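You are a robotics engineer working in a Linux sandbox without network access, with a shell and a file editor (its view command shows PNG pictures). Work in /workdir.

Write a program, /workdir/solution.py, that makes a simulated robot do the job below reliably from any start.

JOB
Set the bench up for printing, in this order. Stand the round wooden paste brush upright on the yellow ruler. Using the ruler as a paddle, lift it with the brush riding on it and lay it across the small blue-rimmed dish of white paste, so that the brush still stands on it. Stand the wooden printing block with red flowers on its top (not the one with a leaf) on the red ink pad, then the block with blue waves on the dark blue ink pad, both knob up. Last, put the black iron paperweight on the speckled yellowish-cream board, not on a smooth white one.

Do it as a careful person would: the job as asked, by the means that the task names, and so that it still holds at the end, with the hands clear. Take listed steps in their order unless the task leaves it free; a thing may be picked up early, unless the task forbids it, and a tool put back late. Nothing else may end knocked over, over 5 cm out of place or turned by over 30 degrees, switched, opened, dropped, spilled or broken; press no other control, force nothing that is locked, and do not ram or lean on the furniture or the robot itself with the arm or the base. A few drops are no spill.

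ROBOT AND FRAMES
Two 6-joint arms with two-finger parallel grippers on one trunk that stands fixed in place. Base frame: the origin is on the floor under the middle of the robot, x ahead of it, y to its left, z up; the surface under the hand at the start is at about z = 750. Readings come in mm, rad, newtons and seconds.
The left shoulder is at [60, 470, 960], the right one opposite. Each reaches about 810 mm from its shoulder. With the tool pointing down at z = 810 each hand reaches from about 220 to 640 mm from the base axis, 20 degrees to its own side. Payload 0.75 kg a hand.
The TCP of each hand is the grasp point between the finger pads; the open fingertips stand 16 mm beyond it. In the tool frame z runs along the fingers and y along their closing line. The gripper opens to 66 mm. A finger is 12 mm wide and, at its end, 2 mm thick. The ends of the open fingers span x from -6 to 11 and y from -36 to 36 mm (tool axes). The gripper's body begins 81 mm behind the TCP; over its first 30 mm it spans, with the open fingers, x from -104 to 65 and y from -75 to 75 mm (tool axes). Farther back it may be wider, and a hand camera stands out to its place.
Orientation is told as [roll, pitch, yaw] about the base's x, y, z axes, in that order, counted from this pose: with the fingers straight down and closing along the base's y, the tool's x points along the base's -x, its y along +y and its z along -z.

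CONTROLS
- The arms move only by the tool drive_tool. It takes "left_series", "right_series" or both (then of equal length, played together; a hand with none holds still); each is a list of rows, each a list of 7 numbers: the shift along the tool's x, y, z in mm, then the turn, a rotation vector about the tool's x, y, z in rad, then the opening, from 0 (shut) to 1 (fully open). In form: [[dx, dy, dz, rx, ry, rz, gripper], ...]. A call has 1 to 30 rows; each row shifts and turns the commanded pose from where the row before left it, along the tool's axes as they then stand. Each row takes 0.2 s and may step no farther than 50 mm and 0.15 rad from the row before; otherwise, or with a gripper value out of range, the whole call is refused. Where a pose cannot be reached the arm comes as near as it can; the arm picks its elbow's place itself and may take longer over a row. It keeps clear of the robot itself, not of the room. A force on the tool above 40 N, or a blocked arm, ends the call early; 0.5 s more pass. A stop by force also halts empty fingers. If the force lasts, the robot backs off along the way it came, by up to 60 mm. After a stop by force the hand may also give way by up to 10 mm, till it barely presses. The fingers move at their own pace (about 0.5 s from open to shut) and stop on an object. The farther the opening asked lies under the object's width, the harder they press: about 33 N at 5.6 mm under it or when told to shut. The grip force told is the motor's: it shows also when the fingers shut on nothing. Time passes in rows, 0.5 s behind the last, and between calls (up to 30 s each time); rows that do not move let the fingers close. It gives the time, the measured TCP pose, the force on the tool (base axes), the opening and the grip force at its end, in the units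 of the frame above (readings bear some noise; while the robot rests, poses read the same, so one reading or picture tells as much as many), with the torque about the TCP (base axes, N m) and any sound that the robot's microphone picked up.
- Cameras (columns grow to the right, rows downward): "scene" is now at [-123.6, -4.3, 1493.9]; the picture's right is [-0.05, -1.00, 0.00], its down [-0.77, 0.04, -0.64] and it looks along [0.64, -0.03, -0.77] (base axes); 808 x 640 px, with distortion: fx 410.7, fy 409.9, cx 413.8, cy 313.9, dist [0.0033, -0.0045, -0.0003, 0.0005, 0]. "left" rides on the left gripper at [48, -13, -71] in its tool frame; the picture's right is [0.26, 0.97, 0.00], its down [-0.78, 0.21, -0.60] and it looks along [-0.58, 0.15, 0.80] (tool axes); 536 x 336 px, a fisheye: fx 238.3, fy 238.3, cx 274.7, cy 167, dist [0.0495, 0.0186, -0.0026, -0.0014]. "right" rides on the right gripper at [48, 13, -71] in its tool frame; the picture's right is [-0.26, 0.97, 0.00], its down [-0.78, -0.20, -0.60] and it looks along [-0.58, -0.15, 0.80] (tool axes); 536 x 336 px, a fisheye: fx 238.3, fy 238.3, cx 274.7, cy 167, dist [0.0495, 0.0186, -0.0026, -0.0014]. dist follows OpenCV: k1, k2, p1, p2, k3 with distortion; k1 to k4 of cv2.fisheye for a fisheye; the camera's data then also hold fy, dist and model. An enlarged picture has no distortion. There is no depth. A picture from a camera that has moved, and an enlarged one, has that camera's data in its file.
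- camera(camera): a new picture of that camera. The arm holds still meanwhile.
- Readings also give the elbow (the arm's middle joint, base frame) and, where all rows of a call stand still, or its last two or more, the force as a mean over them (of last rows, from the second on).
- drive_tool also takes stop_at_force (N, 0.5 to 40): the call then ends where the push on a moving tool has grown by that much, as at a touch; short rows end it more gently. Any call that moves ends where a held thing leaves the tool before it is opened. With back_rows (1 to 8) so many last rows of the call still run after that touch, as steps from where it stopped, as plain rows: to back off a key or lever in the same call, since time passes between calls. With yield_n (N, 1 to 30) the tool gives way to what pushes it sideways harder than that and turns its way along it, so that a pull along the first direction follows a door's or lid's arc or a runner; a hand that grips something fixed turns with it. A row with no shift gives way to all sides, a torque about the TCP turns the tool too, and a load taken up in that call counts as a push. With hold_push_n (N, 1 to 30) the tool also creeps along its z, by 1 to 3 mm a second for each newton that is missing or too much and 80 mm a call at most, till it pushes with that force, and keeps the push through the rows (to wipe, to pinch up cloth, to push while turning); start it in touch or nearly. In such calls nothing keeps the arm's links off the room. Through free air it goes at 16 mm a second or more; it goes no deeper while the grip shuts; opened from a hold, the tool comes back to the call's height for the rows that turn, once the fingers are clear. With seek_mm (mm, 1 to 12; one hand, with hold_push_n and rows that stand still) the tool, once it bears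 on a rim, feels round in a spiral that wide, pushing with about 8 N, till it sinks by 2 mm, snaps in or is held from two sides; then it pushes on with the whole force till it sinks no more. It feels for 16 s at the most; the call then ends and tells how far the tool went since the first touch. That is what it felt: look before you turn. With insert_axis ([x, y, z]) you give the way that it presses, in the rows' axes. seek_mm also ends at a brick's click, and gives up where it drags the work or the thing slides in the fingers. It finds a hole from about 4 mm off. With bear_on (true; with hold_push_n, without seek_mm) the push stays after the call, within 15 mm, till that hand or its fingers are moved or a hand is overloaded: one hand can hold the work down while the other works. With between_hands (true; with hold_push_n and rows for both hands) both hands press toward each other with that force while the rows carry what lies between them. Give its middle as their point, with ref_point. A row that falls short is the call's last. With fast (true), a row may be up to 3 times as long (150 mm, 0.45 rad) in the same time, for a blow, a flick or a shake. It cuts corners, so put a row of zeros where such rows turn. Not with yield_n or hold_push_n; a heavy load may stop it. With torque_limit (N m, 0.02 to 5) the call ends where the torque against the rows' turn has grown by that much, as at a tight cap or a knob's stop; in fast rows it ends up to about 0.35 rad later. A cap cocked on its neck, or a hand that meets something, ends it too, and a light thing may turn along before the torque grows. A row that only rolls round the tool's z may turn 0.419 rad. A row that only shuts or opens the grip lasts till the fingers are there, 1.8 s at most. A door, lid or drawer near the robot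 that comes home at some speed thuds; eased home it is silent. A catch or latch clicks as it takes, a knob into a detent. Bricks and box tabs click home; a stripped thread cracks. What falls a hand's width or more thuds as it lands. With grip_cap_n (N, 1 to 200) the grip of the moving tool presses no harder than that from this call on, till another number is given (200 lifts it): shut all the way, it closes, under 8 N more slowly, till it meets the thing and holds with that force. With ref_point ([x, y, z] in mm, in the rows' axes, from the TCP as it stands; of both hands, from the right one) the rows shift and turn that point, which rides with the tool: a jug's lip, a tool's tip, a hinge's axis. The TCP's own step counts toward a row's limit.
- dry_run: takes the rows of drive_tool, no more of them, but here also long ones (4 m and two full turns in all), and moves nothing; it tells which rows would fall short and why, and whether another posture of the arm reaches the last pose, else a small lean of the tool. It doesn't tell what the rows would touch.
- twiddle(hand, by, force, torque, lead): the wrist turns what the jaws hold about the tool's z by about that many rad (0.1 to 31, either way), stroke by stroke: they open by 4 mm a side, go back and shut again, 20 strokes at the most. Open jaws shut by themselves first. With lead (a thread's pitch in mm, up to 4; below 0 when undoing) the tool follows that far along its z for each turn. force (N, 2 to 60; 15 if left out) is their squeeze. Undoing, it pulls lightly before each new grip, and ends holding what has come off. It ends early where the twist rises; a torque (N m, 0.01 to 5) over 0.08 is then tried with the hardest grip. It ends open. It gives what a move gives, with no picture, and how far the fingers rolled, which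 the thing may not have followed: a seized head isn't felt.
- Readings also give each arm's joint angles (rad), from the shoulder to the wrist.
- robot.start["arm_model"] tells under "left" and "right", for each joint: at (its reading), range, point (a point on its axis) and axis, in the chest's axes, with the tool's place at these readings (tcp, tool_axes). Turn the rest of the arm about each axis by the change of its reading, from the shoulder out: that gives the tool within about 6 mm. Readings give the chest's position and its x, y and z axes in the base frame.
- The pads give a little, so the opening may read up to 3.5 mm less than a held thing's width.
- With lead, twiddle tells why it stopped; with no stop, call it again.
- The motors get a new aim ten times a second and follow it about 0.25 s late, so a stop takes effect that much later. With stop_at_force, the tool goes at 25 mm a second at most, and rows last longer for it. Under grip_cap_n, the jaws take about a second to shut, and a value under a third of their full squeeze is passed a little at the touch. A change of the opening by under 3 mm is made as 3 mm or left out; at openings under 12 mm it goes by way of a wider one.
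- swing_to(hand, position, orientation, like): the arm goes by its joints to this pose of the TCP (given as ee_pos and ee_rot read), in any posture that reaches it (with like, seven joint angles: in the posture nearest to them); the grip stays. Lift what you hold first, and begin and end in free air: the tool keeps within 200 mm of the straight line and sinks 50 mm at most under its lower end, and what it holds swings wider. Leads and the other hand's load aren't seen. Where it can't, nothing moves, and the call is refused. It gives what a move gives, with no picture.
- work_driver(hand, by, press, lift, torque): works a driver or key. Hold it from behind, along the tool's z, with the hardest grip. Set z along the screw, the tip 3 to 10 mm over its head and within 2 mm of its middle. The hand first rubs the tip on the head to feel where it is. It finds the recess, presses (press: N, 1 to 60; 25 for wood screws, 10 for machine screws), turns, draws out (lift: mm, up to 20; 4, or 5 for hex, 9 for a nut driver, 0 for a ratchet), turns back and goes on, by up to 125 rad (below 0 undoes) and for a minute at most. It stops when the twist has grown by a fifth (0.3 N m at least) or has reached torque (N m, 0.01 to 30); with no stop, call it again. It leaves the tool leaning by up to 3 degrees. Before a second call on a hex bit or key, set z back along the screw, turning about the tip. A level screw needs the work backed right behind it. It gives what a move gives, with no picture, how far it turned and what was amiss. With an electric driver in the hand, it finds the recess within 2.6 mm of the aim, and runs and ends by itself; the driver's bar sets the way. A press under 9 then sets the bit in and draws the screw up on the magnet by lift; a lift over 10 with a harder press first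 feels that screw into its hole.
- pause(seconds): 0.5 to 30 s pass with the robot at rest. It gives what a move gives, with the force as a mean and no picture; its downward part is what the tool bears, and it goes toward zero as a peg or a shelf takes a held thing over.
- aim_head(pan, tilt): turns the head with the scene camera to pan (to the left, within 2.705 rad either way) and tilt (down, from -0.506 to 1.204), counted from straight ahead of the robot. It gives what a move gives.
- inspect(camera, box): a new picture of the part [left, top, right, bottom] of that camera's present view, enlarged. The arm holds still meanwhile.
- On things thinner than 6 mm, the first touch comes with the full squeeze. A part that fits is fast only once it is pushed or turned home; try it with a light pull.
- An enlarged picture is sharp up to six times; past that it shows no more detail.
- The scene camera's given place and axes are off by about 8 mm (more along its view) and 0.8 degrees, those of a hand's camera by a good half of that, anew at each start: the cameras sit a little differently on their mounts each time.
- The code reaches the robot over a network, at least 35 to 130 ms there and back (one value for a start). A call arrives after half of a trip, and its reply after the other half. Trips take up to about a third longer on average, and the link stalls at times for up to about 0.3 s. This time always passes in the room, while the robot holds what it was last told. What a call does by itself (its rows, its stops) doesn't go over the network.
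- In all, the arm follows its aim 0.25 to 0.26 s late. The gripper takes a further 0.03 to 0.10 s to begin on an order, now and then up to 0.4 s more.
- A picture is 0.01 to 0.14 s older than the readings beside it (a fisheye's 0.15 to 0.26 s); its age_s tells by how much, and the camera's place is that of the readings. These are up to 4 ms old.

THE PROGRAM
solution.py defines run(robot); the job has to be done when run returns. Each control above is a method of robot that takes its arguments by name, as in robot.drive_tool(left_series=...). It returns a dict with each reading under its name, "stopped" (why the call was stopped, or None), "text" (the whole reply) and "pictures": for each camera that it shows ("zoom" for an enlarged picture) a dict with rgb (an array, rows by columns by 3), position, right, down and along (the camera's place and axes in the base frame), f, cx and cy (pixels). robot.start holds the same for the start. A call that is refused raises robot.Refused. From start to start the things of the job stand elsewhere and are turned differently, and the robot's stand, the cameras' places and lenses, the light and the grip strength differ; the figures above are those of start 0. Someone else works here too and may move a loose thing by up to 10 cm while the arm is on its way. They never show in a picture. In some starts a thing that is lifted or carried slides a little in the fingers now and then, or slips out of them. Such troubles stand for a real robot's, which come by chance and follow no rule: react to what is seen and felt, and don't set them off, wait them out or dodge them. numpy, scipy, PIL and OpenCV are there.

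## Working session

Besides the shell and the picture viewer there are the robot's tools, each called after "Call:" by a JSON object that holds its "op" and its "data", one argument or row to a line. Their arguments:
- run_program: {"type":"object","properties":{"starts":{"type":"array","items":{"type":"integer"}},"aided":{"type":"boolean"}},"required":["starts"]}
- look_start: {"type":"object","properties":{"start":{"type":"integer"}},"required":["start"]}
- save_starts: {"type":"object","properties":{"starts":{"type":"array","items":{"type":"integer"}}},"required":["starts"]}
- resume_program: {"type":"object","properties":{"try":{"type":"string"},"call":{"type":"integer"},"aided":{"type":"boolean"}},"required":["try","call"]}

Start 0 reads:
t: 0.0
left_ee_pos: [394.9, 136.9, 962.0]
left_ee_rot: [0.009, 0.009, -0.002]
left_contact_force: [0.2, -0.5, -0.9]
left_moment: [-0.01, -0.05, 0.0]
left_finger_gap: 65.9
left_finger_force: 0.1
left_joint angles: [0.782, 0.428, 0.0, 1.3, 0.0, 1.428, 0.78]
left_elbow: [187.0, 344.1, 1208.1]
right_ee_pos: [378.9, -176.2, 1000.4]
right_ee_rot: [-0.007, 0.009, 0.0]
right_contact_force: [-0.3, -0.8, -0.3]
right_moment: [0.02, -0.03, 0.0]
right_finger_gap: 65.9
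right_finger_force: 0.1
right_joint angles: [0.744, 0.272, 0.0, 1.408, 0.002, 1.473, 0.742]
right_elbow: [161.1, -376.9, 1233.0]
chest position: [-0.1, -0.1, 960.0]
chest axes: [[1.0, -0.0002, 0.0], [0.0002, 1.0, 0.0], [0.0, 0.0, 1.0]]
head pan, tilt: [-0.052, 0.876]
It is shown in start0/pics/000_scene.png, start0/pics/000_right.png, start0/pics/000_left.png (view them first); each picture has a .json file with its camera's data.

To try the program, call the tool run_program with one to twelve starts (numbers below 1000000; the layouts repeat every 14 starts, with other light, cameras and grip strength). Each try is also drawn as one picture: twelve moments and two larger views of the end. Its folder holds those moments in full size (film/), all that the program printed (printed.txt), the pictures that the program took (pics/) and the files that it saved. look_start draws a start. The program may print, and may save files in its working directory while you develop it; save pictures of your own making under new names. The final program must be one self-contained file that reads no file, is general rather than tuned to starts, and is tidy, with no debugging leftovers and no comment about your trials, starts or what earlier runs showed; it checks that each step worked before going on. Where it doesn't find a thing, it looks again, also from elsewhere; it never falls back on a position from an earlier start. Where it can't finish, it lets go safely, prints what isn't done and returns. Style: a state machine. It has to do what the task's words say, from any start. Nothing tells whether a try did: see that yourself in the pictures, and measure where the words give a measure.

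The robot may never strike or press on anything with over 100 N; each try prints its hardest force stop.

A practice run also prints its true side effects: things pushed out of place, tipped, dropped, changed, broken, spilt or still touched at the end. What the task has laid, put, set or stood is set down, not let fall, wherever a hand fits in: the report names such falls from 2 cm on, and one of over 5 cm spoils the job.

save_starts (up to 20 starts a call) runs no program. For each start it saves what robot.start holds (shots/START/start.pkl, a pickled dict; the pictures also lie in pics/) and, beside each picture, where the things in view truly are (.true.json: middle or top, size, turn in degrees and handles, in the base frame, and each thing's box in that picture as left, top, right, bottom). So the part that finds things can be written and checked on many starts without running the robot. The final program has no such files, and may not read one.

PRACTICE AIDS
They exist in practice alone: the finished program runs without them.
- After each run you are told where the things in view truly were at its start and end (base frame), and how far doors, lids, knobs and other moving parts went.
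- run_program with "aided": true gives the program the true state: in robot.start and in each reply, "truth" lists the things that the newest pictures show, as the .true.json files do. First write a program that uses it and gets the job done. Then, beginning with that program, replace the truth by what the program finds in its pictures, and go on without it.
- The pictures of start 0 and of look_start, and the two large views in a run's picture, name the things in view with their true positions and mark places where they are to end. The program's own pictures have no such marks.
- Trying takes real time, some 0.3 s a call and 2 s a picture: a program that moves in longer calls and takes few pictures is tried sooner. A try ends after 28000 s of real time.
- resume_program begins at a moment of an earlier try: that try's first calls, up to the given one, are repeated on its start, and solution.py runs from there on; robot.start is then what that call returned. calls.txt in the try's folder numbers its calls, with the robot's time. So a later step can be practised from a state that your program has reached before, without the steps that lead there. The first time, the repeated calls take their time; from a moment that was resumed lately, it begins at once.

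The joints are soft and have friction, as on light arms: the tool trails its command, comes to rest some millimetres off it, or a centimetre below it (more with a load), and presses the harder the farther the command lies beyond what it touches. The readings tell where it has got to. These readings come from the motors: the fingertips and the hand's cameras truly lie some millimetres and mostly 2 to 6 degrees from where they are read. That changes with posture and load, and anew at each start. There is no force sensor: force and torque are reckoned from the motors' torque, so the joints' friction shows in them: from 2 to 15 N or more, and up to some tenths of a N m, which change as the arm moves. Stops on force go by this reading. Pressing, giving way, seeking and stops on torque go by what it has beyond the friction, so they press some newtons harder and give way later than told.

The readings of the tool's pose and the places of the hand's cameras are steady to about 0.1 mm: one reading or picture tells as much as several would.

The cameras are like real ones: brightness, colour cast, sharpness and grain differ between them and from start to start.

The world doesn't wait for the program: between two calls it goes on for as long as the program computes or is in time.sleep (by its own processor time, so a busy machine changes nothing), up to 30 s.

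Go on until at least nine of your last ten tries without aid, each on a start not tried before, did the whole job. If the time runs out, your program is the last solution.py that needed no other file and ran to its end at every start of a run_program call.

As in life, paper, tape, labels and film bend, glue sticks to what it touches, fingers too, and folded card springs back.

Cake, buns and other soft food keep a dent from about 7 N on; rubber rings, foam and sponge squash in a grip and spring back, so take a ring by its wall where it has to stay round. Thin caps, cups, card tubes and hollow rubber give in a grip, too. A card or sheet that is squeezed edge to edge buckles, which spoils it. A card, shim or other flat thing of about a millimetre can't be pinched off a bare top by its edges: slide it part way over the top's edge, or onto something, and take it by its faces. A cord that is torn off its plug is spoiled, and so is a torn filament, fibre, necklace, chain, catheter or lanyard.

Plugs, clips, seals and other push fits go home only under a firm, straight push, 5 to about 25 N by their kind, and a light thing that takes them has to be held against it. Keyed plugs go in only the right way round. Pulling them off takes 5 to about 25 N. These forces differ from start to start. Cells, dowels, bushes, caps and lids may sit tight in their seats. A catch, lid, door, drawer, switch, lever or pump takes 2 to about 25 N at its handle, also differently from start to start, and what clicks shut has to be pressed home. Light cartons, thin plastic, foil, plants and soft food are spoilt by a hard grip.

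```bash
cd /workdir; ls -laR . | head -50; nproc; free -g; python3 -c "import cv2, numpy, scipy; print(cv2.__version__, numpy.__version__, scipy.__version__)"; python3 --version; pip list 2>/dev/null
```

```text
.:
total 16
drwxr-xr-x  4 agent agent 4096 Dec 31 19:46 .
drwxr-xr-x 22 root  root  4096 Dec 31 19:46 ..
drwxr-xr-x  2 agent agent 4096 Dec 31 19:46 pics
drwxr-xr-x  3 agent agent 4096 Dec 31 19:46 start0

./pics:
total 8
drwxr-xr-x 2 agent agent 4096 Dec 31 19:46 .
drwxr-xr-x 4 agent agent 4096 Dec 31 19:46 ..

./start0:
total 12
drwxr-xr-x 3 agent agent 4096 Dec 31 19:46 .
drwxr-xr-x 4 agent agent 4096 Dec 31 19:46 ..
drwxr-xr-x 2 agent agent 4096 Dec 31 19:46 pics

./start0/pics:
total 1196
drwxr-xr-x 2 agent agent   4096 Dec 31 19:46 .
drwxr-xr-x 3 agent agent   4096 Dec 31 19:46 ..
-rw-r--r-- 1 agent agent    272 Jan  1  1970 000_left.json
-rw-r--r-- 1 agent agent 279440 Jan  1  1970 000_left.png
-rw-r--r-- 1 agent agent    273 Jan  1  1970 000_right.json
-rw-r--r-- 1 agent agent 281118 Jan  1  1970 000_right.png
-rw-r--r-- 1 agent agent    276 Jan  1  1970 000_scene.json
-rw-r--r-- 1 agent agent 635223 Jan  1  1970 000_scene.png
2
               total        used        free      shared  buff/cache   available
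Mem:               3           0           3           0           0           3
Swap:              0           0           0
4.12.0 2.3.5 1.16.1
Python 3.13.15
```

View /workdir/start0/pics/000_scene.png

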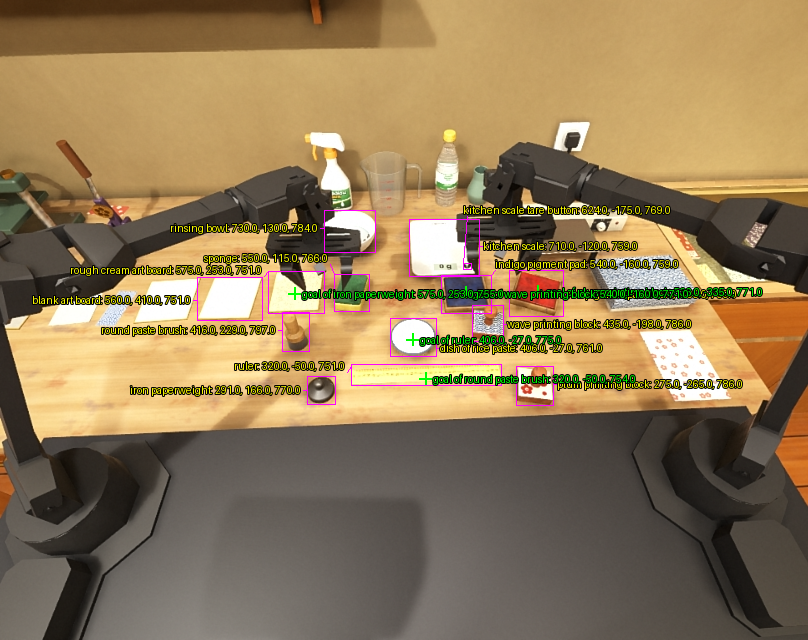

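View /workdir/start0/pics/000_right.png

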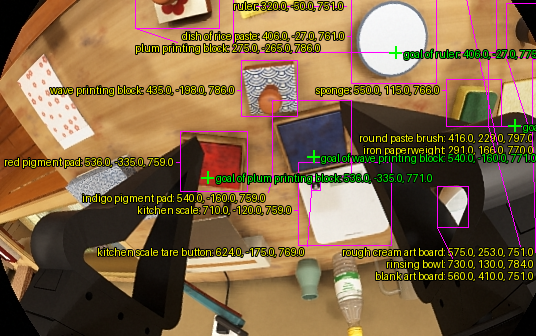

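View /workdir/start0/pics/000_left.png

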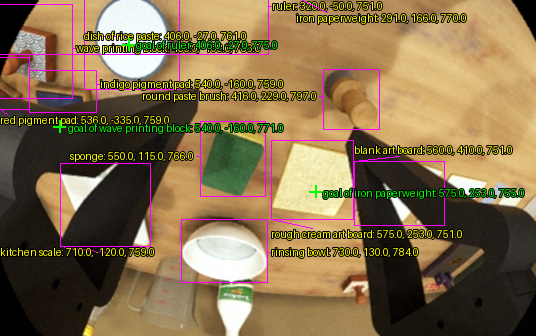

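Call:
{"op": "save_starts", "data": {
  "starts": [0,1,2,3,4,5,6,7,8,9,10,11,12,13]
}}

```text
shots/0: start.pkl, pics/000_scene.true.json, pics/000_right.true.json, pics/000_left.true.json
shots/1: start.pkl, pics/000_scene.true.json, pics/000_right.true.json, pics/000_left.true.json
shots/2: start.pkl, pics/000_scene.true.json, pics/000_right.true.json, pics/000_left.true.json
shots/3: start.pkl, pics/000_scene.true.json, pics/000_right.true.json, pics/000_left.true.json
shots/4: start.pkl, pics/000_scene.true.json, pics/000_right.true.json, pics/000_left.true.json
shots/5: start.pkl, pics/000_scene.true.json, pics/000_right.true.json, pics/000_left.true.json
shots/6: start.pkl, pics/000_scene.true.json, pics/000_right.true.json, pics/000_left.true.json
shots/7: start.pkl, pics/000_scene.true.json, pics/000_right.true.json, pics/000_left.true.json
shots/8: start.pkl, pics/000_scene.true.json, pics/000_right.true.json, pics/000_left.true.json
shots/9: start.pkl, pics/000_scene.true.json, pics/000_right.true.json, pics/000_left.true.json
shots/10: start.pkl, pics/000_scene.true.json, pics/000_right.true.json, pics/000_left.true.json
shots/11: start.pkl, pics/000_scene.true.json, pics/000_right.true.json, pics/000_left.true.json
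shots/12: start.pkl, pics/000_scene.true.json, pics/000_right.true.json, pics/000_left.true.json
shots/13: start.pkl, pics/000_scene.true.json, pics/000_right.true.json, pics/000_left.true.json
```

```bash
cd /workdir; cat start0/pics/*.json; ls -R shots | head -40
```

```text
{"position": [347.4, 124.9, 1033.0], "right": [-0.2529, 0.9675, 0.0114], "down": [0.7816, 0.1973, 0.5917], "along": [0.5703, 0.1585, -0.806], "f": 238.3, "cx": 274.7, "cy": 167.0, "fy": 238.3, "dist": [0.0495, 0.0186, -0.0026, -0.0014], "model": "fisheye", "age_s": 0.167}{"position": [331.4, -163.5, 1071.6], "right": [0.2568, 0.9664, -0.009], "down": [0.7809, -0.202, 0.591], "along": [0.5694, -0.1589, -0.8065], "f": 238.3, "cx": 274.7, "cy": 167.0, "fy": 238.3, "dist": [0.0495, 0.0186, -0.0026, -0.0014], "model": "fisheye", "age_s": 0.181}{"position": [-123.6, -4.3, 1493.9], "right": [-0.0522, -0.9986, 0.0], "down": [-0.7668, 0.0401, -0.6406], "along": [0.6397, -0.0335, -0.7679], "f": 410.7, "cx": 413.8, "cy": 313.9, "fy": 409.9, "dist": [0.0033, -0.0045, -0.0003, 0.0005, 0], "model": "radial", "age_s": 0.055}shots:
0
1
10
11
12
13
2
3
4
5
6
7
8
9

shots/0:
pics
start.pkl

shots/0/pics:
000_left.json
000_left.png
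000_left.true.json
000_right.json
000_right.png
000_right.true.json
000_scene.json
000_scene.png
000_scene.true.json

shots/1:
pics
start.pkl

shots/1/pics:
000_left.json
000_left.png
000_left.true.json
000_right.json
```

```bash
cd /workdir; cat shots/0/pics/000_scene.true.json; echo; python3 -c "
import pickle
d=pickle.load(open('shots/0/start.pkl','rb'))
for k,v in d.items():
    if k=='pictures':
        for c,p in v.items(): print(c,{a:(b if a!='rgb' else b.shape) for a,b in p.items()})
    else: print(k,':',v)
"
```

```text
{"time_s": 0.0, "things": [{"name": "round paste brush", "centre": [416.0, 229.0, 797.0], "size": [44.0, 44.0, 94.0], "yaw": 147.0, "tilt": 0, "foot_top_z": [750.0, 844.0], "box": [282, 312, 309, 351]}, {"name": "ruler", "centre": [320.0, -50.0, 751.0], "size": [312.0, 34.0, 3.0], "yaw": -90.0, "tilt": 0, "foot_top_z": [750.0, 753.0], "box": [351, 364, 501, 385]}, {"name": "dish of rice paste", "centre": [406.0, -27.0, 761.0], "size": [100.0, 100.0, 22.0], "yaw": 89.0, "tilt": 0, "foot_top_z": [750.0, 772.0], "box": [390, 318, 436, 356]}, {"name": "plum printing block", "centre": [275.0, -265.0, 786.0], "size": [66.0, 66.0, 73.0], "yaw": 169.0, "tilt": 0, "foot_top_z": [750.0, 823.0], "box": [516, 366, 553, 405]}, {"name": "red pigment pad", "centre": [536.0, -335.0, 759.0], "size": [108.0, 108.0, 18.0], "yaw": 156.0, "tilt": 0, "foot_top_z": [750.0, 768.0], "box": [509, 270, 563, 316]}, {"name": "wave printing block", "centre": [435.0, -198.0, 786.0], "size": [66.0, 66.0, 73.0], "yaw": -100.0, "tilt": 0, "foot_top_z": [750.0, 823.0], "box": [472, 305, 503, 341]}, {"name": "indigo pigment pad", "centre": [540.0, -160.0, 759.0], "size": [108.0, 108.0, 18.0], "yaw": -90.0, "tilt": 0, "foot_top_z": [750.0, 768.0], "box": [441, 275, 491, 313]}, {"name":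 "iron paperweight", "centre": [291.0, 166.0, 770.0], "size": [56.0, 56.0, 40.0], "yaw": -134.0, "tilt": 0, "foot_top_z": [750.0, 790.0], "box": [307, 376, 335, 404]}, {"name": "rough cream art board", "centre": [575.0, 253.0, 751.0], "size": [121.0, 136.0, 2.0], "yaw": 90.0, "tilt": 0, "foot_top_z": [750.0, 752.0], "box": [268, 271, 324, 313]}, {"name": "sponge", "centre": [550.0, 115.0, 766.0], "corners": [[599.0, 137.0, 753.0], [511.0, 152.0, 753.0], [501.0, 93.0, 767.0], [589.0, 78.0, 779.0]], "top_z": 782.0, "box": [334, 274, 369, 311]}, {"name": "kitchen scale tare button", "centre": [624.0, -175.0, 769.0], "handles": [[624.0, -175.0, 771.0]], "moves": "slides", "axis": [0.0, 0.0, -1.0], "now": -0.0, "shut_open": [0.0, 2.0], "box": [463, 263, 471, 269]}, {"name": "rinsing bowl", "centre": [730.0, 130.0, 784.0], "size": [150.0, 148.0, 68.0], "yaw": -90.0, "tilt": 0, "foot_top_z": [750.0, 818.0], "box": [324, 210, 375, 252]}, {"name": "blank art board", "centre": [560.0, 410.0, 751.0], "size": [121.0, 136.0, 2.0], "yaw": -92.0, "tilt": 0, "foot_top_z": [750.0, 752.0], "box": [197, 277, 262, 320]}, {"name": "kitchen scale", "centre": [710.0, -120.0, 759.0], "size": [170.0, 220.0, 18.0], "yaw": -90.0, "tilt": 0, "foot_top_z": [750.0, 768.0], "box": [409, 219, 479, 276]}]}
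stopped : None
text : t: 0.0
left_ee_pos: [394.9, 136.9, 962.0]
left_ee_rot: [0.009, 0.009, -0.002]
left_contact_force: [0.2, -0.5, -0.9]
left_moment: [-0.01, -0.05, 0.0]
left_finger_gap: 65.9
left_finger_force: 0.1
left_joint angles: [0.782, 0.428, 0.0, 1.3, 0.0, 1.428, 0.78]
left_elbow: [187.0, 344.1, 1208.1]
right_ee_pos: [378.9, -176.2, 1000.4]
right_ee_rot: [-0.007, 0.009, 0.0]
right_contact_force: [-0.3, -0.8, -0.3]
right_moment: [0.02, -0.03, 0.0]
right_finger_gap: 65.9
right_finger_force: 0.1
right_joint angles: [0.744, 0.272, 0.0, 1.408, 0.002, 1.473, 0.742]
right_elbow: [161.1, -376.9, 1233.0]
chest position: [-0.1, -0.1, 960.0]
chest axes: [[1.0, -0.0002, 0.0], [0.0002, 1.0, 0.0], [0.0, 0.0, 1.0]]
head pan, tilt: [-0.052, 0.876]
t : 0.0
left_ee_pos : [394.9, 136.9, 962.0]
left_ee_rot : [0.009, 0.009, -0.002]
left_contact_force : [0.2, -0.5, -0.9]
left_moment : [-0.01, -0.05, 0.0]
left_finger_gap : 65.9
left_finger_force : 0.1
left_joint angles : [0.782, 0.428, 0.0, 1.3, 0.0, 1.428, 0.78]
left_elbow : [187.0, 344.1, 1208.1]
right_ee_pos : [378.9, -176.2, 1000.4]
right_ee_rot : [-0.007, 0.009, 0.0]
right_contact_force : [-0.3, -0.8, -0.3]
right_moment : [0.02, -0.03, 0.0]
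right_finger_gap : 65.9
right_finger_force : 0.1
right_joint angles : [0.744, 0.272, 0.0, 1.408, 0.002, 1.473, 0.742]
right_elbow : [161.1, -376.9, 1233.0]
chest position : [-0.1, -0.1, 960.0]
chest axes : [[1.0, -0.0002, 0.0], [0.0002, 1.0, 0.0], [0.0, 0.0, 1.0]]
head pan, tilt : [-0.052, 0.876]
scene {'position': array([-123.6,   -4.3, 1493.9]), 'right': array([-0.0522, -0.9986,  0.    ]), 'down': array([-0.7668,  0.0401, -0.6406]), 'along': array([ 0.6397, -0.0335, -0.7679]), 'f': 410.7, 'cx': 413.8, 'cy': 313.9, 'fy': 409.9, 'dist': array([ 0.0033, -0.0045, -0.0003,  0.0005,  0.    ]), 'model': 'radial', 'age_s': 0.055, 'rgb': (640, 808, 3)}
right {'position': array([ 331.4, -163.5, 1071.6]), 'right': array([ 0.2568,  0.9664, -0.009 ]), 'down': array([ 0.7809, -0.202 ,  0.591 ]), 'along': array([ 0.5694, -0.1589, -0.8065]), 'f': 238.3, 'cx': 274.7, 'cy': 167.0, 'fy': 238.3, 'dist': array([ 0.0495,  0.0186, -0.0026, -0.0014]), 'model': 'fisheye', 'age_s': 0.181, 'rgb': (336, 536, 3)}
left {'position': array([ 347.4,  124.9, 1033. ]), 'right': array([-0.2529,  0.9675,  0.0114]), 'down': array([0.7816, 0.1973, 0.5917]), 'along': array([ 0.5703,  0.1585, -0.806 ]), 'f': 238.3, 'cx': 274.7, 'cy': 167.0, 'fy': 238.3, 'dist': array([ 0.0495,  0.0186, -0.0026, -0.0014]), 'model': 'fisheye', 'age_s': 0.167, 'rgb': (336, 536, 3)}
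arm_model : {'left': {'at': [0.78261, 0.42673, 0.0, 1.30044, 0.0007, 1.4275, 0.77964], 'range': [[-3.05433, 3.05433], [-1.81514, 1.22173], [0.0, 0.0], [0.03491, 3.10669], [-3.05433, 3.05433], [-1.8326, 2.19911], [-3.05433, 3.05433]], 'point': [[60.0, 470.0, -48.0], [60.0, 470.0, 0.0], [60.0, 470.0, 0.0], [186.5, 344.2, 248.4], [326.6, 204.9, 217.3], [396.6, 135.3, 201.7], [395.6, 136.2, 97.0]], 'axis': [[0.0, 0.0, -1.0], [0.7051, 0.7091, 0.0], [0.0, 0.0, 0.0], [0.7051, 0.7091, 0.0], [-0.7005, 0.6965, 0.1557], [0.705, 0.7092, -0.0007], [0.0097, -0.0087, 0.9999]], 'slides': [False, False, False, False, False, False, False], 'tcp': [394.8, 137.0, 2.0], 'tool_axes': [[-1.0, 0.0019, 0.009], [0.002, 1.0, 0.0087], [-0.0089, 0.0087, -0.9999]]}, 'right': {'at': [0.74421, 0.27192, 0.0, 1.40883, 0.00105, 1.47341, 0.74246], 'range': [[-3.05433, 3.05433], [-1.81514, 1.22173], [0.0, 0.0], [0.03491, 3.10669], [-3.05433, 3.05433], [-1.8326, 2.19911], [-3.05433, 3.05433]], 'point': [[60.0, -470.0, -48.1], [60.0, -470.0, 0.0], [60.0, -470.0, 0.0], [161.5, -376.6, 273.0], [307.7, -241.9, 251.0], [380.8, -174.6, 240.1], [379.8, -175.4, 135.3]], 'axis': [[0.0, 0.0, 1.0], [-0.6774, 0.7356, 0.0], [0.0, 0.0, 0.0], [-0.6774, 0.7356, 0.0], [0.7311, 0.6733, -0.1097], [-0.6773, 0.7357, 0.0011], [-0.01, -0.0077, -0.9999]], 'slides': [False, False, False, False, False, False, False], 'tcp': [378.9, -176.1, 40.3], 'tool_axes': [[-1.0, -0.0008, 0.0092], [-0.0009, 1.0, -0.0077], [-0.0092, -0.0077, -0.9999]]}}
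```

View /workdir/shots/0/pics/000_scene.png

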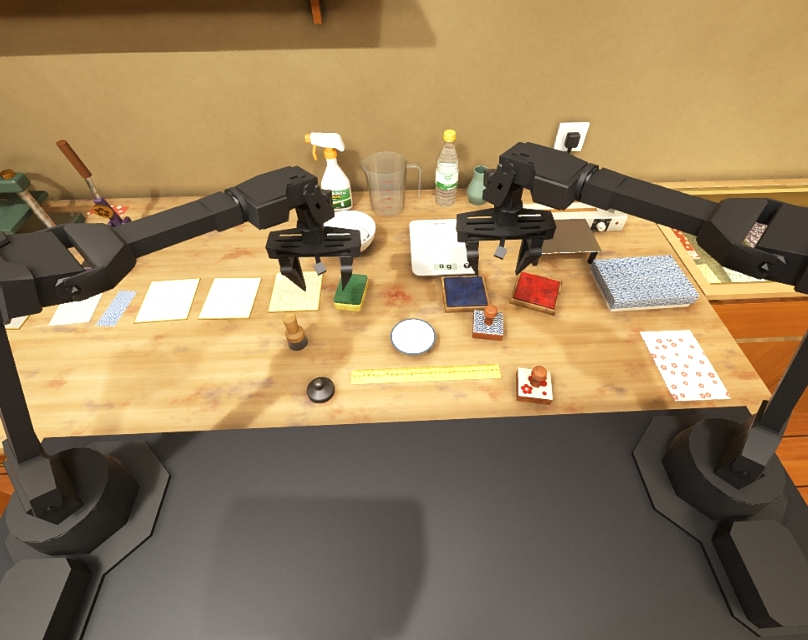

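```bash
cd /workdir; mkdir -p dev v; cat > dev/mont.py <<'E'
import cv2, numpy as np
for g,ss in enumerate([range(0,4),range(4,8),range(8,12),range(12,14)]):
    ims=[]
    for s in ss:
        im=cv2.imread(f'shots/{s}/pics/000_scene.png')[190:450,60:760]
        im=cv2.resize(im,None,fx=1.4,fy=1.4,interpolation=cv2.INTER_CUBIC)
        cv2.putText(im,str(s),(10,30),0,1,(0,0,255),2)
        ims.append(im)
    cv2.imwrite(f'v/m{g}.png',np.vstack(ims))
E
python3 dev/mont.py
python3 - <<'E'
import json
for s in range(14):
    print('---',s)
    seen={}
    for c in ['scene','left','right']:
        for t in json.load(open(f'/workdir/shots/{s}/pics/000_{c}.true.json'))['things']:
            seen.setdefault(t['name'],t)
    for n,t in seen.items():
        print('  ',n,t.get('centre'),t.get('size'),t.get('yaw'),t.get('foot_top_z'))
E
```

```text
--- 0
   round paste brush [416.0, 229.0, 797.0] [44.0, 44.0, 94.0] 147.0 [750.0, 844.0]
   ruler [320.0, -50.0, 751.0] [312.0, 34.0, 3.0] -90.0 [750.0, 753.0]
   dish of rice paste [406.0, -27.0, 761.0] [100.0, 100.0, 22.0] 89.0 [750.0, 772.0]
   plum printing block [275.0, -265.0, 786.0] [66.0, 66.0, 73.0] 169.0 [750.0, 823.0]
   red pigment pad [536.0, -335.0, 759.0] [108.0, 108.0, 18.0] 156.0 [750.0, 768.0]
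   wave printing block [435.0, -198.0, 786.0] [66.0, 66.0, 73.0] -100.0 [750.0, 823.0]
   indigo pigment pad [540.0, -160.0, 759.0] [108.0, 108.0, 18.0] -90.0 [750.0, 768.0]
   iron paperweight [291.0, 166.0, 770.0] [56.0, 56.0, 40.0] -134.0 [750.0, 790.0]
   rough cream art board [575.0, 253.0, 751.0] [121.0, 136.0, 2.0] 90.0 [750.0, 752.0]
   sponge [550.0, 115.0, 766.0] None None None
   kitchen scale tare button [624.0, -175.0, 769.0] None None None
   rinsing bowl [730.0, 130.0, 784.0] [150.0, 148.0, 68.0] -90.0 [750.0, 818.0]
   blank art board [560.0, 410.0, 751.0] [121.0, 136.0, 2.0] -92.0 [750.0, 752.0]
   kitchen scale [710.0, -120.0, 759.0] [170.0, 220.0, 18.0] -90.0 [750.0, 768.0]
--- 1
   round paste brush [422.0, 121.0, 797.0] [44.0, 44.0, 94.0] 146.0 [750.0, 844.0]
   ruler [320.0, 18.0, 751.0] [312.0, 34.0, 3.0] 95.0 [750.0, 753.0]
   dish of rice paste [450.0, 19.0, 761.0] [100.0, 100.0, 22.0] -81.0 [750.0, 772.0]
   plum printing block [337.0, -239.0, 786.0] [66.0, 66.0, 73.0] -152.0 [750.0, 823.0]
   red pigment pad [512.0, -306.0, 759.0] [108.0, 108.0, 18.0] -140.0 [750.0, 768.0]
   wave printing block [394.0, -116.0, 786.0] [66.0, 66.0, 73.0] -99.0 [750.0, 823.0]
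   indigo pigment pad [540.0, -110.0, 759.0] [108.0, 108.0, 18.0] -90.0 [750.0, 768.0]
   iron paperweight [234.0, 124.0, 770.0] [56.0, 56.0, 40.0] -34.0 [750.0, 790.0]
   rough cream art board [415.0, 300.0, 751.0] [121.0, 136.0, 2.0] 178.0 [750.0, 752.0]
   sponge [550.0, 165.0, 766.0] None None None
   kitchen scale tare button [624.0, -125.0, 769.0] None None None
--- 2
   round paste brush [403.0, 55.0, 797.0] [44.0, 44.0, 94.0] 14.0 [750.0, 844.0]
   ruler [273.0, -37.0, 751.0] [312.0, 34.0, 3.0] -116.0 [750.0, 753.0]
   dish of rice paste [527.0, -22.0, 761.0] [100.0, 100.0, 22.0] 171.0 [750.0, 772.0]
   plum printing block [307.0, -309.0, 786.0] [66.0, 66.0, 73.0] 2.0 [750.0, 823.0]
   red pigment pad [474.0, -328.0, 759.0] [108.0, 108.0, 18.0] 114.0 [750.0, 768.0]
   wave printing block [408.0, -152.0, 786.0] [66.0, 66.0, 73.0] -32.0 [750.0, 823.0]
   indigo pigment pad [521.0, -162.0, 759.0] [108.0, 108.0, 18.0] 0.0 [750.0, 768.0]
   iron paperweight [327.0, 196.0, 770.0] [56.0, 56.0, 40.0] -156.0 [750.0, 790.0]
   rough cream art board [487.0, 259.0, 751.0] [121.0, 136.0, 2.0] 163.0 [750.0, 752.0]
   sponge [550.0, 115.0, 766.0] None None None
   kitchen scale tare button [624.0, -175.0, 769.0] None None None
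   kitchen scale [710.0, -120.0, 759.0] [170.0, 220.0, 18.0] -90.0 [750.0, 768.0]
--- 3
   round paste brush [363.0, 190.0, 797.0] [44.0, 44.0, 94.0] 7.0 [750.0, 844.0]
   ruler [258.0, -38.0, 751.0] [312.0, 34.0, 3.0] 80.0 [750.0, 753.0]
   dish of rice paste [388.0, 55.0, 761.0] [100.0, 100.0, 22.0] -162.0 [750.0, 772.0]
   plum printing block [346.0, -323.0, 786.0] [66.0, 66.0, 73.0] 46.0 [750.0, 823.0]
   red pigment pad [511.0, -266.0, 759.0] [108.0, 108.0, 18.0] -6.0 [750.0, 768.0]
   wave printing block [351.0, -192.0, 786.0] [66.0, 66.0, 73.0] 68.0 [750.0, 823.0]
   indigo pigment pad [540.0, -110.0, 759.0] [108.0, 108.0, 18.0] -90.0 [750.0, 768.0]
   iron paperweight [411.0, 302.0, 770.0] [56.0, 56.0, 40.0] 155.0 [750.0, 790.0]
   rough cream art board [555.0, 310.0, 751.0] [121.0, 136.0, 2.0] -88.0 [750.0, 752.0]
   sponge [550.0, 165.0, 766.0] None None None
   kitchen scale tare button [624.0, -125.0, 769.0] None None None
   kitchen scale [710.0, -70.0, 759.0] [170.0, 220.0, 18.0] -90.0 [750.0, 768.0]
   blank art board [560.0, 460.0, 751.0] [121.0, 136.0, 2.0] -92.0 [750.0, 752.0]
   rinsing bowl [730.0, 180.0, 784.0] [150.0, 148.0, 68.0] -90.0 [750.0, 818.0]
   pink cards in an open sleeve [320.0, -550.0, 751.0] [116.0, 174.0, 3.0] -90.0 [750.0, 753.0]
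   blue wave gift box lid [540.0, -540.0, 779.0] [200.0, 140.0, 28.0] -88.0 [765.0, 793.0]
--- 4
   round paste brush [458.0, 63.0, 797.0] [44.0, 44.0, 94.0] -131.0 [750.0, 844.0]
   ruler [334.0, -134.0, 751.0] [312.0, 34.0, 3.0] 101.0 [750.0, 753.0]
   dish of rice paste [468.0, -53.0, 761.0] [100.0, 100.0, 22.0] -3.0 [750.0, 772.0]
   plum printing block [408.0, -374.0, 786.0] [66.0, 66.0, 73.0] 124.0 [750.0, 823.0]
   red pigment pad [592.0, -300.0, 759.0] [108.0, 108.0, 18.0] -19.0 [750.0, 768.0]
   wave printing block [433.0, -206.0, 786.0] [66.0, 66.0, 73.0] 171.0 [750.0, 823.0]
   indigo pigment pad [590.0, -160.0, 759.0] [108.0, 108.0, 18.0] -90.0 [750.0, 768.0]
   iron paperweight [319.0, 183.0, 770.0] [56.0, 56.0, 40.0] -64.0 [750.0, 790.0]
   rough cream art board [604.0, 241.0, 751.0] [121.0, 136.0, 2.0] 102.0 [750.0, 752.0]
   blue wave gift box lid [590.0, -590.0, 779.0] [200.0, 140.0, 28.0] -88.0 [765.0, 793.0]
   blue wave gift box [590.0, -590.0, 770.0] [192.0, 132.0, 40.0] -88.0 [750.0, 790.0]
   pink cards in an open sleeve [370.0, -600.0, 751.0] [116.0, 174.0, 3.0] -90.0 [750.0, 753.0]
   right bench drawer [478.0, -364.0, 630.0] None None None
   kitchen scale tare button [674.0, -175.0, 769.0] None None None
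   sealer arm [850.0, -477.0, 894.0] None None None
   sponge [600.0, 115.0, 766.0] None None None
--- 5
   round paste brush [388.0, 4.0, 797.0] [44.0, 44.0, 94.0] -59.0 [750.0, 844.0]
   ruler [309.0, -157.0, 751.0] [312.0, 34.0, 3.0] 86.0 [750.0, 753.0]
   dish of rice paste [501.0, -61.0, 761.0] [100.0, 100.0, 22.0] 122.0 [750.0, 772.0]
   plum printing block [276.0, -387.0, 786.0] [66.0, 66.0, 73.0] -15.0 [750.0, 823.0]
   red pigment pad [442.0, -422.0, 759.0] [108.0, 108.0, 18.0] -91.0 [750.0, 768.0]
   wave printing block [396.0, -210.0, 786.0] [66.0, 66.0, 73.0] 65.0 [750.0, 823.0]
   indigo pigment pad [521.0, -236.0, 759.0] [108.0, 108.0, 18.0] -104.0 [750.0, 768.0]
   iron paperweight [266.0, 103.0, 770.0] [56.0, 56.0, 40.0] -106.0 [750.0, 790.0]
   rough cream art board [498.0, 198.0, 751.0] [121.0, 136.0, 2.0] 77.0 [750.0, 752.0]
   kitchen scale tare button [624.0, -225.0, 769.0] None None None
   blue wave gift box lid [540.0, -640.0, 779.0] [200.0, 140.0, 28.0] -88.0 [765.0, 793.0]
   pink cards in an open sleeve [320.0, -650.0, 751.0] [116.0, 174.0, 3.0] -90.0 [750.0, 753.0]
   blue wave gift box [540.0, -640.0, 770.0] [192.0, 132.0, 40.0] -88.0 [750.0, 790.0]
   sponge [550.0, 65.0, 766.0] None None None
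   kitchen scale [710.0, -170.0, 759.0] [170.0, 220.0, 18.0] -90.0 [750.0, 768.0]
   sealer arm [800.0, -527.0, 894.0] None None None
--- 6
   round paste brush [375.0, -78.0, 797.0] [44.0, 44.0, 94.0] -108.0 [750.0, 844.0]
   ruler [311.0, -66.0, 751.0] [312.0, 34.0, 3.0] 88.0 [750.0, 753.0]
   dish of rice paste [520.0, -71.0, 761.0] [100.0, 100.0, 22.0] -162.0 [750.0, 772.0]
   plum printing block [306.0, -400.0, 786.0] [66.0, 66.0, 73.0] -112.0 [750.0, 823.0]
   red pigment pad [527.0, -403.0, 759.0] [108.0, 108.0, 18.0] 169.0 [750.0, 768.0]
   wave printing block [391.0, -245.0, 786.0] [66.0, 66.0, 73.0] 71.0 [750.0, 823.0]
   indigo pigment pad [540.0, -210.0, 759.0] [108.0, 108.0, 18.0] -90.0 [750.0, 768.0]
   iron paperweight [393.0, 56.0, 770.0] [56.0, 56.0, 40.0] 33.0 [750.0, 790.0]
   rough cream art board [483.0, 207.0, 751.0] [121.0, 136.0, 2.0] 62.0 [750.0, 752.0]
   sponge [550.0, 65.0, 766.0] None None None
   kitchen scale tare button [624.0, -225.0, 769.0] None None None
   pink cards in an open sleeve [320.0, -650.0, 751.0] [116.0, 174.0, 3.0] -90.0 [750.0, 753.0]
   rinsing bowl [730.0, 80.0, 784.0] [150.0, 148.0, 68.0] -90.0 [750.0, 818.0]
   blue wave gift box lid [540.0, -640.0, 779.0] [200.0, 140.0, 28.0] -88.0 [765.0, 793.0]
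--- 7
   round paste brush [371.0, 170.0, 797.0] [44.0, 44.0, 94.0] 108.0 [750.0, 844.0]
   ruler [292.0, -13.0, 751.0] [312.0, 34.0, 3.0] 91.0 [750.0, 753.0]
   dish of rice paste [409.0, -29.0, 761.0] [100.0, 100.0, 22.0] -75.0 [750.0, 772.0]
   plum printing block [273.0, -386.0, 786.0] [66.0, 66.0, 73.0] 51.0 [750.0, 823.0]
   red pigment pad [517.0, -318.0, 759.0] [108.0, 108.0, 18.0] 12.0 [750.0, 768.0]
   wave printing block [402.0, -161.0, 786.0] [66.0, 66.0, 73.0] -98.0 [750.0, 823.0]
   indigo pigment pad [540.0, -160.0, 759.0] [108.0, 108.0, 18.0] -90.0 [750.0, 768.0]
   iron paperweight [391.0, 278.0, 770.0] [56.0, 56.0, 40.0] 42.0 [750.0, 790.0]
   rough cream art board [525.0, 240.0, 751.0] [121.0, 136.0, 2.0] -80.0 [750.0, 752.0]
   sponge [550.0, 115.0, 766.0] None None None
   kitchen scale tare button [624.0, -175.0, 769.0] None None None
   kitchen scale [710.0, -120.0, 759.0] [170.0, 220.0, 18.0] -90.0 [750.0, 768.0]
   rinsing bowl [730.0, 130.0, 784.0] [150.0, 148.0, 68.0] -90.0 [750.0, 818.0]
   blank art board [560.0, 410.0, 751.0] [121.0, 136.0, 2.0] -92.0 [750.0, 752.0]
   blue wave gift box lid [540.0, -590.0, 779.0] [200.0, 140.0, 28.0] -88.0 [765.0, 793.0]
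   blue wave gift box [540.0, -590.0, 770.0] [192.0, 132.0, 40.0] -88.0 [750.0, 790.0]
--- 8
   round paste brush [415.0, 174.0, 797.0] [44.0, 44.0, 94.0] -150.0 [750.0, 844.0]
   ruler [283.0, -113.0, 751.0] [312.0, 34.0, 3.0] 81.0 [750.0, 753.0]
   dish of rice paste [448.0, -63.0, 761.0] [100.0, 100.0, 22.0] -131.0 [750.0, 772.0]
   plum printing block [268.0, -373.0, 786.0] [66.0, 66.0, 73.0] 145.0 [750.0, 823.0]
   red pigment pad [413.0, -357.0, 759.0] [108.0, 108.0, 18.0] -160.0 [750.0, 768.0]
   wave printing block [423.0, -237.0, 786.0] [66.0, 66.0, 73.0] -92.0 [750.0, 823.0]
   indigo pigment pad [540.0, -210.0, 759.0] [108.0, 108.0, 18.0] -90.0 [750.0, 768.0]
   iron paperweight [309.0, 103.0, 770.0] [56.0, 56.0, 40.0] -93.0 [750.0, 790.0]
   rough cream art board [555.0, 210.0, 751.0] [121.0, 136.0, 2.0] -88.0 [750.0, 752.0]
   sponge [550.0, 65.0, 766.0] None None None
   kitchen scale tare button [624.0, -225.0, 769.0] None None None
   blank art board [560.0, 360.0, 751.0] [121.0, 136.0, 2.0] -92.0 [750.0, 752.0]
   kitchen scale [710.0, -170.0, 759.0] [170.0, 220.0, 18.0] -90.0 [750.0, 768.0]
   pink cards in an open sleeve [320.0, -650.0, 751.0] [116.0, 174.0, 3.0] -90.0 [750.0, 753.0]
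   rinsing bowl [730.0, 80.0, 784.0] [150.0, 148.0, 68.0] -90.0 [750.0, 818.0]
   blue wave gift box lid [540.0, -640.0, 779.0] [200.0, 140.0, 28.0] -88.0 [765.0, 793.0]
--- 9
   round paste brush [430.0, 211.0, 797.0] [44.0, 44.0, 94.0] -34.0 [750.0, 844.0]
   ruler [267.0, -29.0, 751.0] [312.0, 34.0, 3.0] -81.0 [750.0, 753.0]
   dish of rice paste [409.0, 18.0, 761.0] [100.0, 100.0, 22.0] -179.0 [750.0, 772.0]
   plum printing block [301.0, -327.0, 786.0] [66.0, 66.0, 73.0] -174.0 [750.0, 823.0]
   red pigment pad [505.0, -282.0, 759.0] [108.0, 108.0, 18.0] -16.0 [750.0, 768.0]
   wave printing block [391.0, -109.0, 786.0] [66.0, 66.0, 73.0] 58.0 [750.0, 823.0]
   indigo pigment pad [540.0, -110.0, 759.0] [108.0, 108.0, 18.0] -90.0 [750.0, 768.0]
   iron paperweight [301.0, 198.0, 770.0] [56.0, 56.0, 40.0] 4.0 [750.0, 790.0]
   rough cream art board [541.0, 309.0, 751.0] [121.0, 136.0, 2.0] 94.0 [750.0, 752.0]
   kitchen scale tare button [624.0, -125.0, 769.0] None None None
   sponge [550.0, 165.0, 766.0] None None None
--- 10
   round paste brush [391.0, 90.0, 797.0] [44.0, 44.0, 94.0] 129.0 [750.0, 844.0]
   ruler [320.0, -50.0, 751.0] [312.0, 34.0, 3.0] -90.0 [750.0, 753.0]
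   dish of rice paste [424.0, -24.0, 761.0] [100.0, 100.0, 22.0] 40.0 [750.0, 772.0]
   plum printing block [339.0, -333.0, 786.0] [66.0, 66.0, 73.0] 35.0 [750.0, 823.0]
   red pigment pad [494.0, -385.0, 759.0] [108.0, 108.0, 18.0] -12.0 [750.0, 768.0]
   wave printing block [388.0, -197.0, 786.0] [66.0, 66.0, 73.0] 108.0 [750.0, 823.0]
   indigo pigment pad [521.0, -246.0, 759.0] [108.0, 108.0, 18.0] 81.0 [750.0, 768.0]
   iron paperweight [242.0, 181.0, 770.0] [56.0, 56.0, 40.0] -178.0 [750.0, 790.0]
   rough cream art board [501.0, 269.0, 751.0] [121.0, 136.0, 2.0] -4.0 [750.0, 752.0]
   sponge [550.0, 115.0, 766.0] None None None
   kitchen scale tare button [624.0, -175.0, 769.0] None None None
   kitchen scale [710.0, -120.0, 759.0] [170.0, 220.0, 18.0] -90.0 [750.0, 768.0]
--- 11
   round paste brush [375.0, 196.0, 797.0] [44.0, 44.0, 94.0] 57.0 [750.0, 844.0]
   ruler [328.0, -79.0, 751.0] [312.0, 34.0, 3.0] 94.0 [750.0, 753.0]
   dish of rice paste [468.0, -49.0, 761.0] [100.0, 100.0, 22.0] -177.0 [750.0, 772.0]
   plum printing block [277.0, -387.0, 786.0] [66.0, 66.0, 73.0] 57.0 [750.0, 823.0]
   red pigment pad [533.0, -409.0, 759.0] [108.0, 108.0, 18.0] -87.0 [750.0, 768.0]
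   wave printing block [377.0, -332.0, 786.0] [66.0, 66.0, 73.0] 170.0 [750.0, 823.0]
   indigo pigment pad [540.0, -210.0, 759.0] [108.0, 108.0, 18.0] -90.0 [750.0, 768.0]
   iron paperweight [285.0, 184.0, 770.0] [56.0, 56.0, 40.0] 90.0 [750.0, 790.0]
   rough cream art board [508.0, 205.0, 751.0] [121.0, 136.0, 2.0] 100.0 [750.0, 752.0]
   sponge [550.0, 65.0, 766.0] None None None
   kitchen scale tare button [624.0, -225.0, 769.0] None None None
   blank art board [560.0, 360.0, 751.0] [121.0, 136.0, 2.0] -92.0 [750.0, 752.0]
   rinsing bowl [730.0, 80.0, 784.0] [150.0, 148.0, 68.0] -90.0 [750.0, 818.0]
   blue wave gift box lid [540.0, -640.0, 779.0] [200.0, 140.0, 28.0] -88.0 [765.0, 793.0]
--- 12
   round paste brush [428.0, 83.0, 797.0] [44.0, 44.0, 94.0] -140.0 [750.0, 844.0]
   ruler [272.0, -119.0, 751.0] [312.0, 34.0, 3.0] 89.0 [750.0, 753.0]
   dish of rice paste [445.0, -38.0, 761.0] [100.0, 100.0, 22.0] -91.0 [750.0, 772.0]
   plum printing block [338.0, -416.0, 786.0] [66.0, 66.0, 73.0] -126.0 [750.0, 823.0]
   red pigment pad [473.0, -357.0, 759.0] [108.0, 108.0, 18.0] 8.0 [750.0, 768.0]
   wave printing block [338.0, -273.0, 786.0] [66.0, 66.0, 73.0] -93.0 [750.0, 823.0]
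   indigo pigment pad [540.0, -160.0, 759.0] [108.0, 108.0, 18.0] -90.0 [750.0, 768.0]
   iron paperweight [337.0, 303.0, 770.0] [56.0, 56.0, 40.0] -56.0 [750.0, 790.0]
   rough cream art board [561.0, 237.0, 751.0] [121.0, 136.0, 2.0] 85.0 [750.0, 752.0]
   sponge [550.0, 115.0, 766.0] None None None
   kitchen scale tare button [624.0, -175.0, 769.0] None None None
   blue wave gift box lid [540.0, -590.0, 779.0] [200.0, 140.0, 28.0] -88.0 [765.0, 793.0]
   kitchen scale [710.0, -120.0, 759.0] [170.0, 220.0, 18.0] -90.0 [750.0, 768.0]
   rinsing bowl [730.0, 130.0, 784.0] [150.0, 148.0, 68.0] -90.0 [750.0, 818.0]
   pink cards in an open sleeve [320.0, -600.0, 751.0] [116.0, 174.0, 3.0] -90.0 [750.0, 753.0]
   blue wave gift box [540.0, -590.0, 770.0] [192.0, 132.0, 40.0] -88.0 [750.0, 790.0]
--- 13
   round paste brush [426.0, 246.0, 797.0] [44.0, 44.0, 94.0] 176.0 [750.0, 844.0]
   ruler [253.0, -37.0, 751.0] [312.0, 34.0, 3.0] -111.0 [750.0, 753.0]
   dish of rice paste [406.0, 106.0, 761.0] [100.0, 100.0, 22.0] 147.0 [750.0, 772.0]
   plum printing block [256.0, -280.0, 786.0] [66.0, 66.0, 73.0] -163.0 [750.0, 823.0]
   red pigment pad [531.0, -298.0, 759.0] [108.0, 108.0, 18.0] 46.0 [750.0, 768.0]
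   wave printing block [388.0, -140.0, 786.0] [66.0, 66.0, 73.0] 94.0 [750.0, 823.0]
   indigo pigment pad [509.0, -123.0, 759.0] [108.0, 108.0, 18.0] 64.0 [750.0, 768.0]
   iron paperweight [343.0, 217.0, 770.0] [56.0, 56.0, 40.0] 179.0 [750.0, 790.0]
   rough cream art board [547.0, 318.0, 751.0] [121.0, 136.0, 2.0] -78.0 [750.0, 752.0]
   kitchen scale tare button [624.0, -125.0, 769.0] None None None
   sponge [550.0, 165.0, 766.0] None None None
   kitchen scale [710.0, -70.0, 759.0] [170.0, 220.0, 18.0] -90.0 [750.0, 768.0]
   blank art board [560.0, 460.0, 751.0] [121.0, 136.0, 2.0] -92.0 [750.0, 752.0]
   rinsing bowl [730.0, 180.0, 784.0] [150.0, 148.0, 68.0] -90.0 [750.0, 818.0]
```

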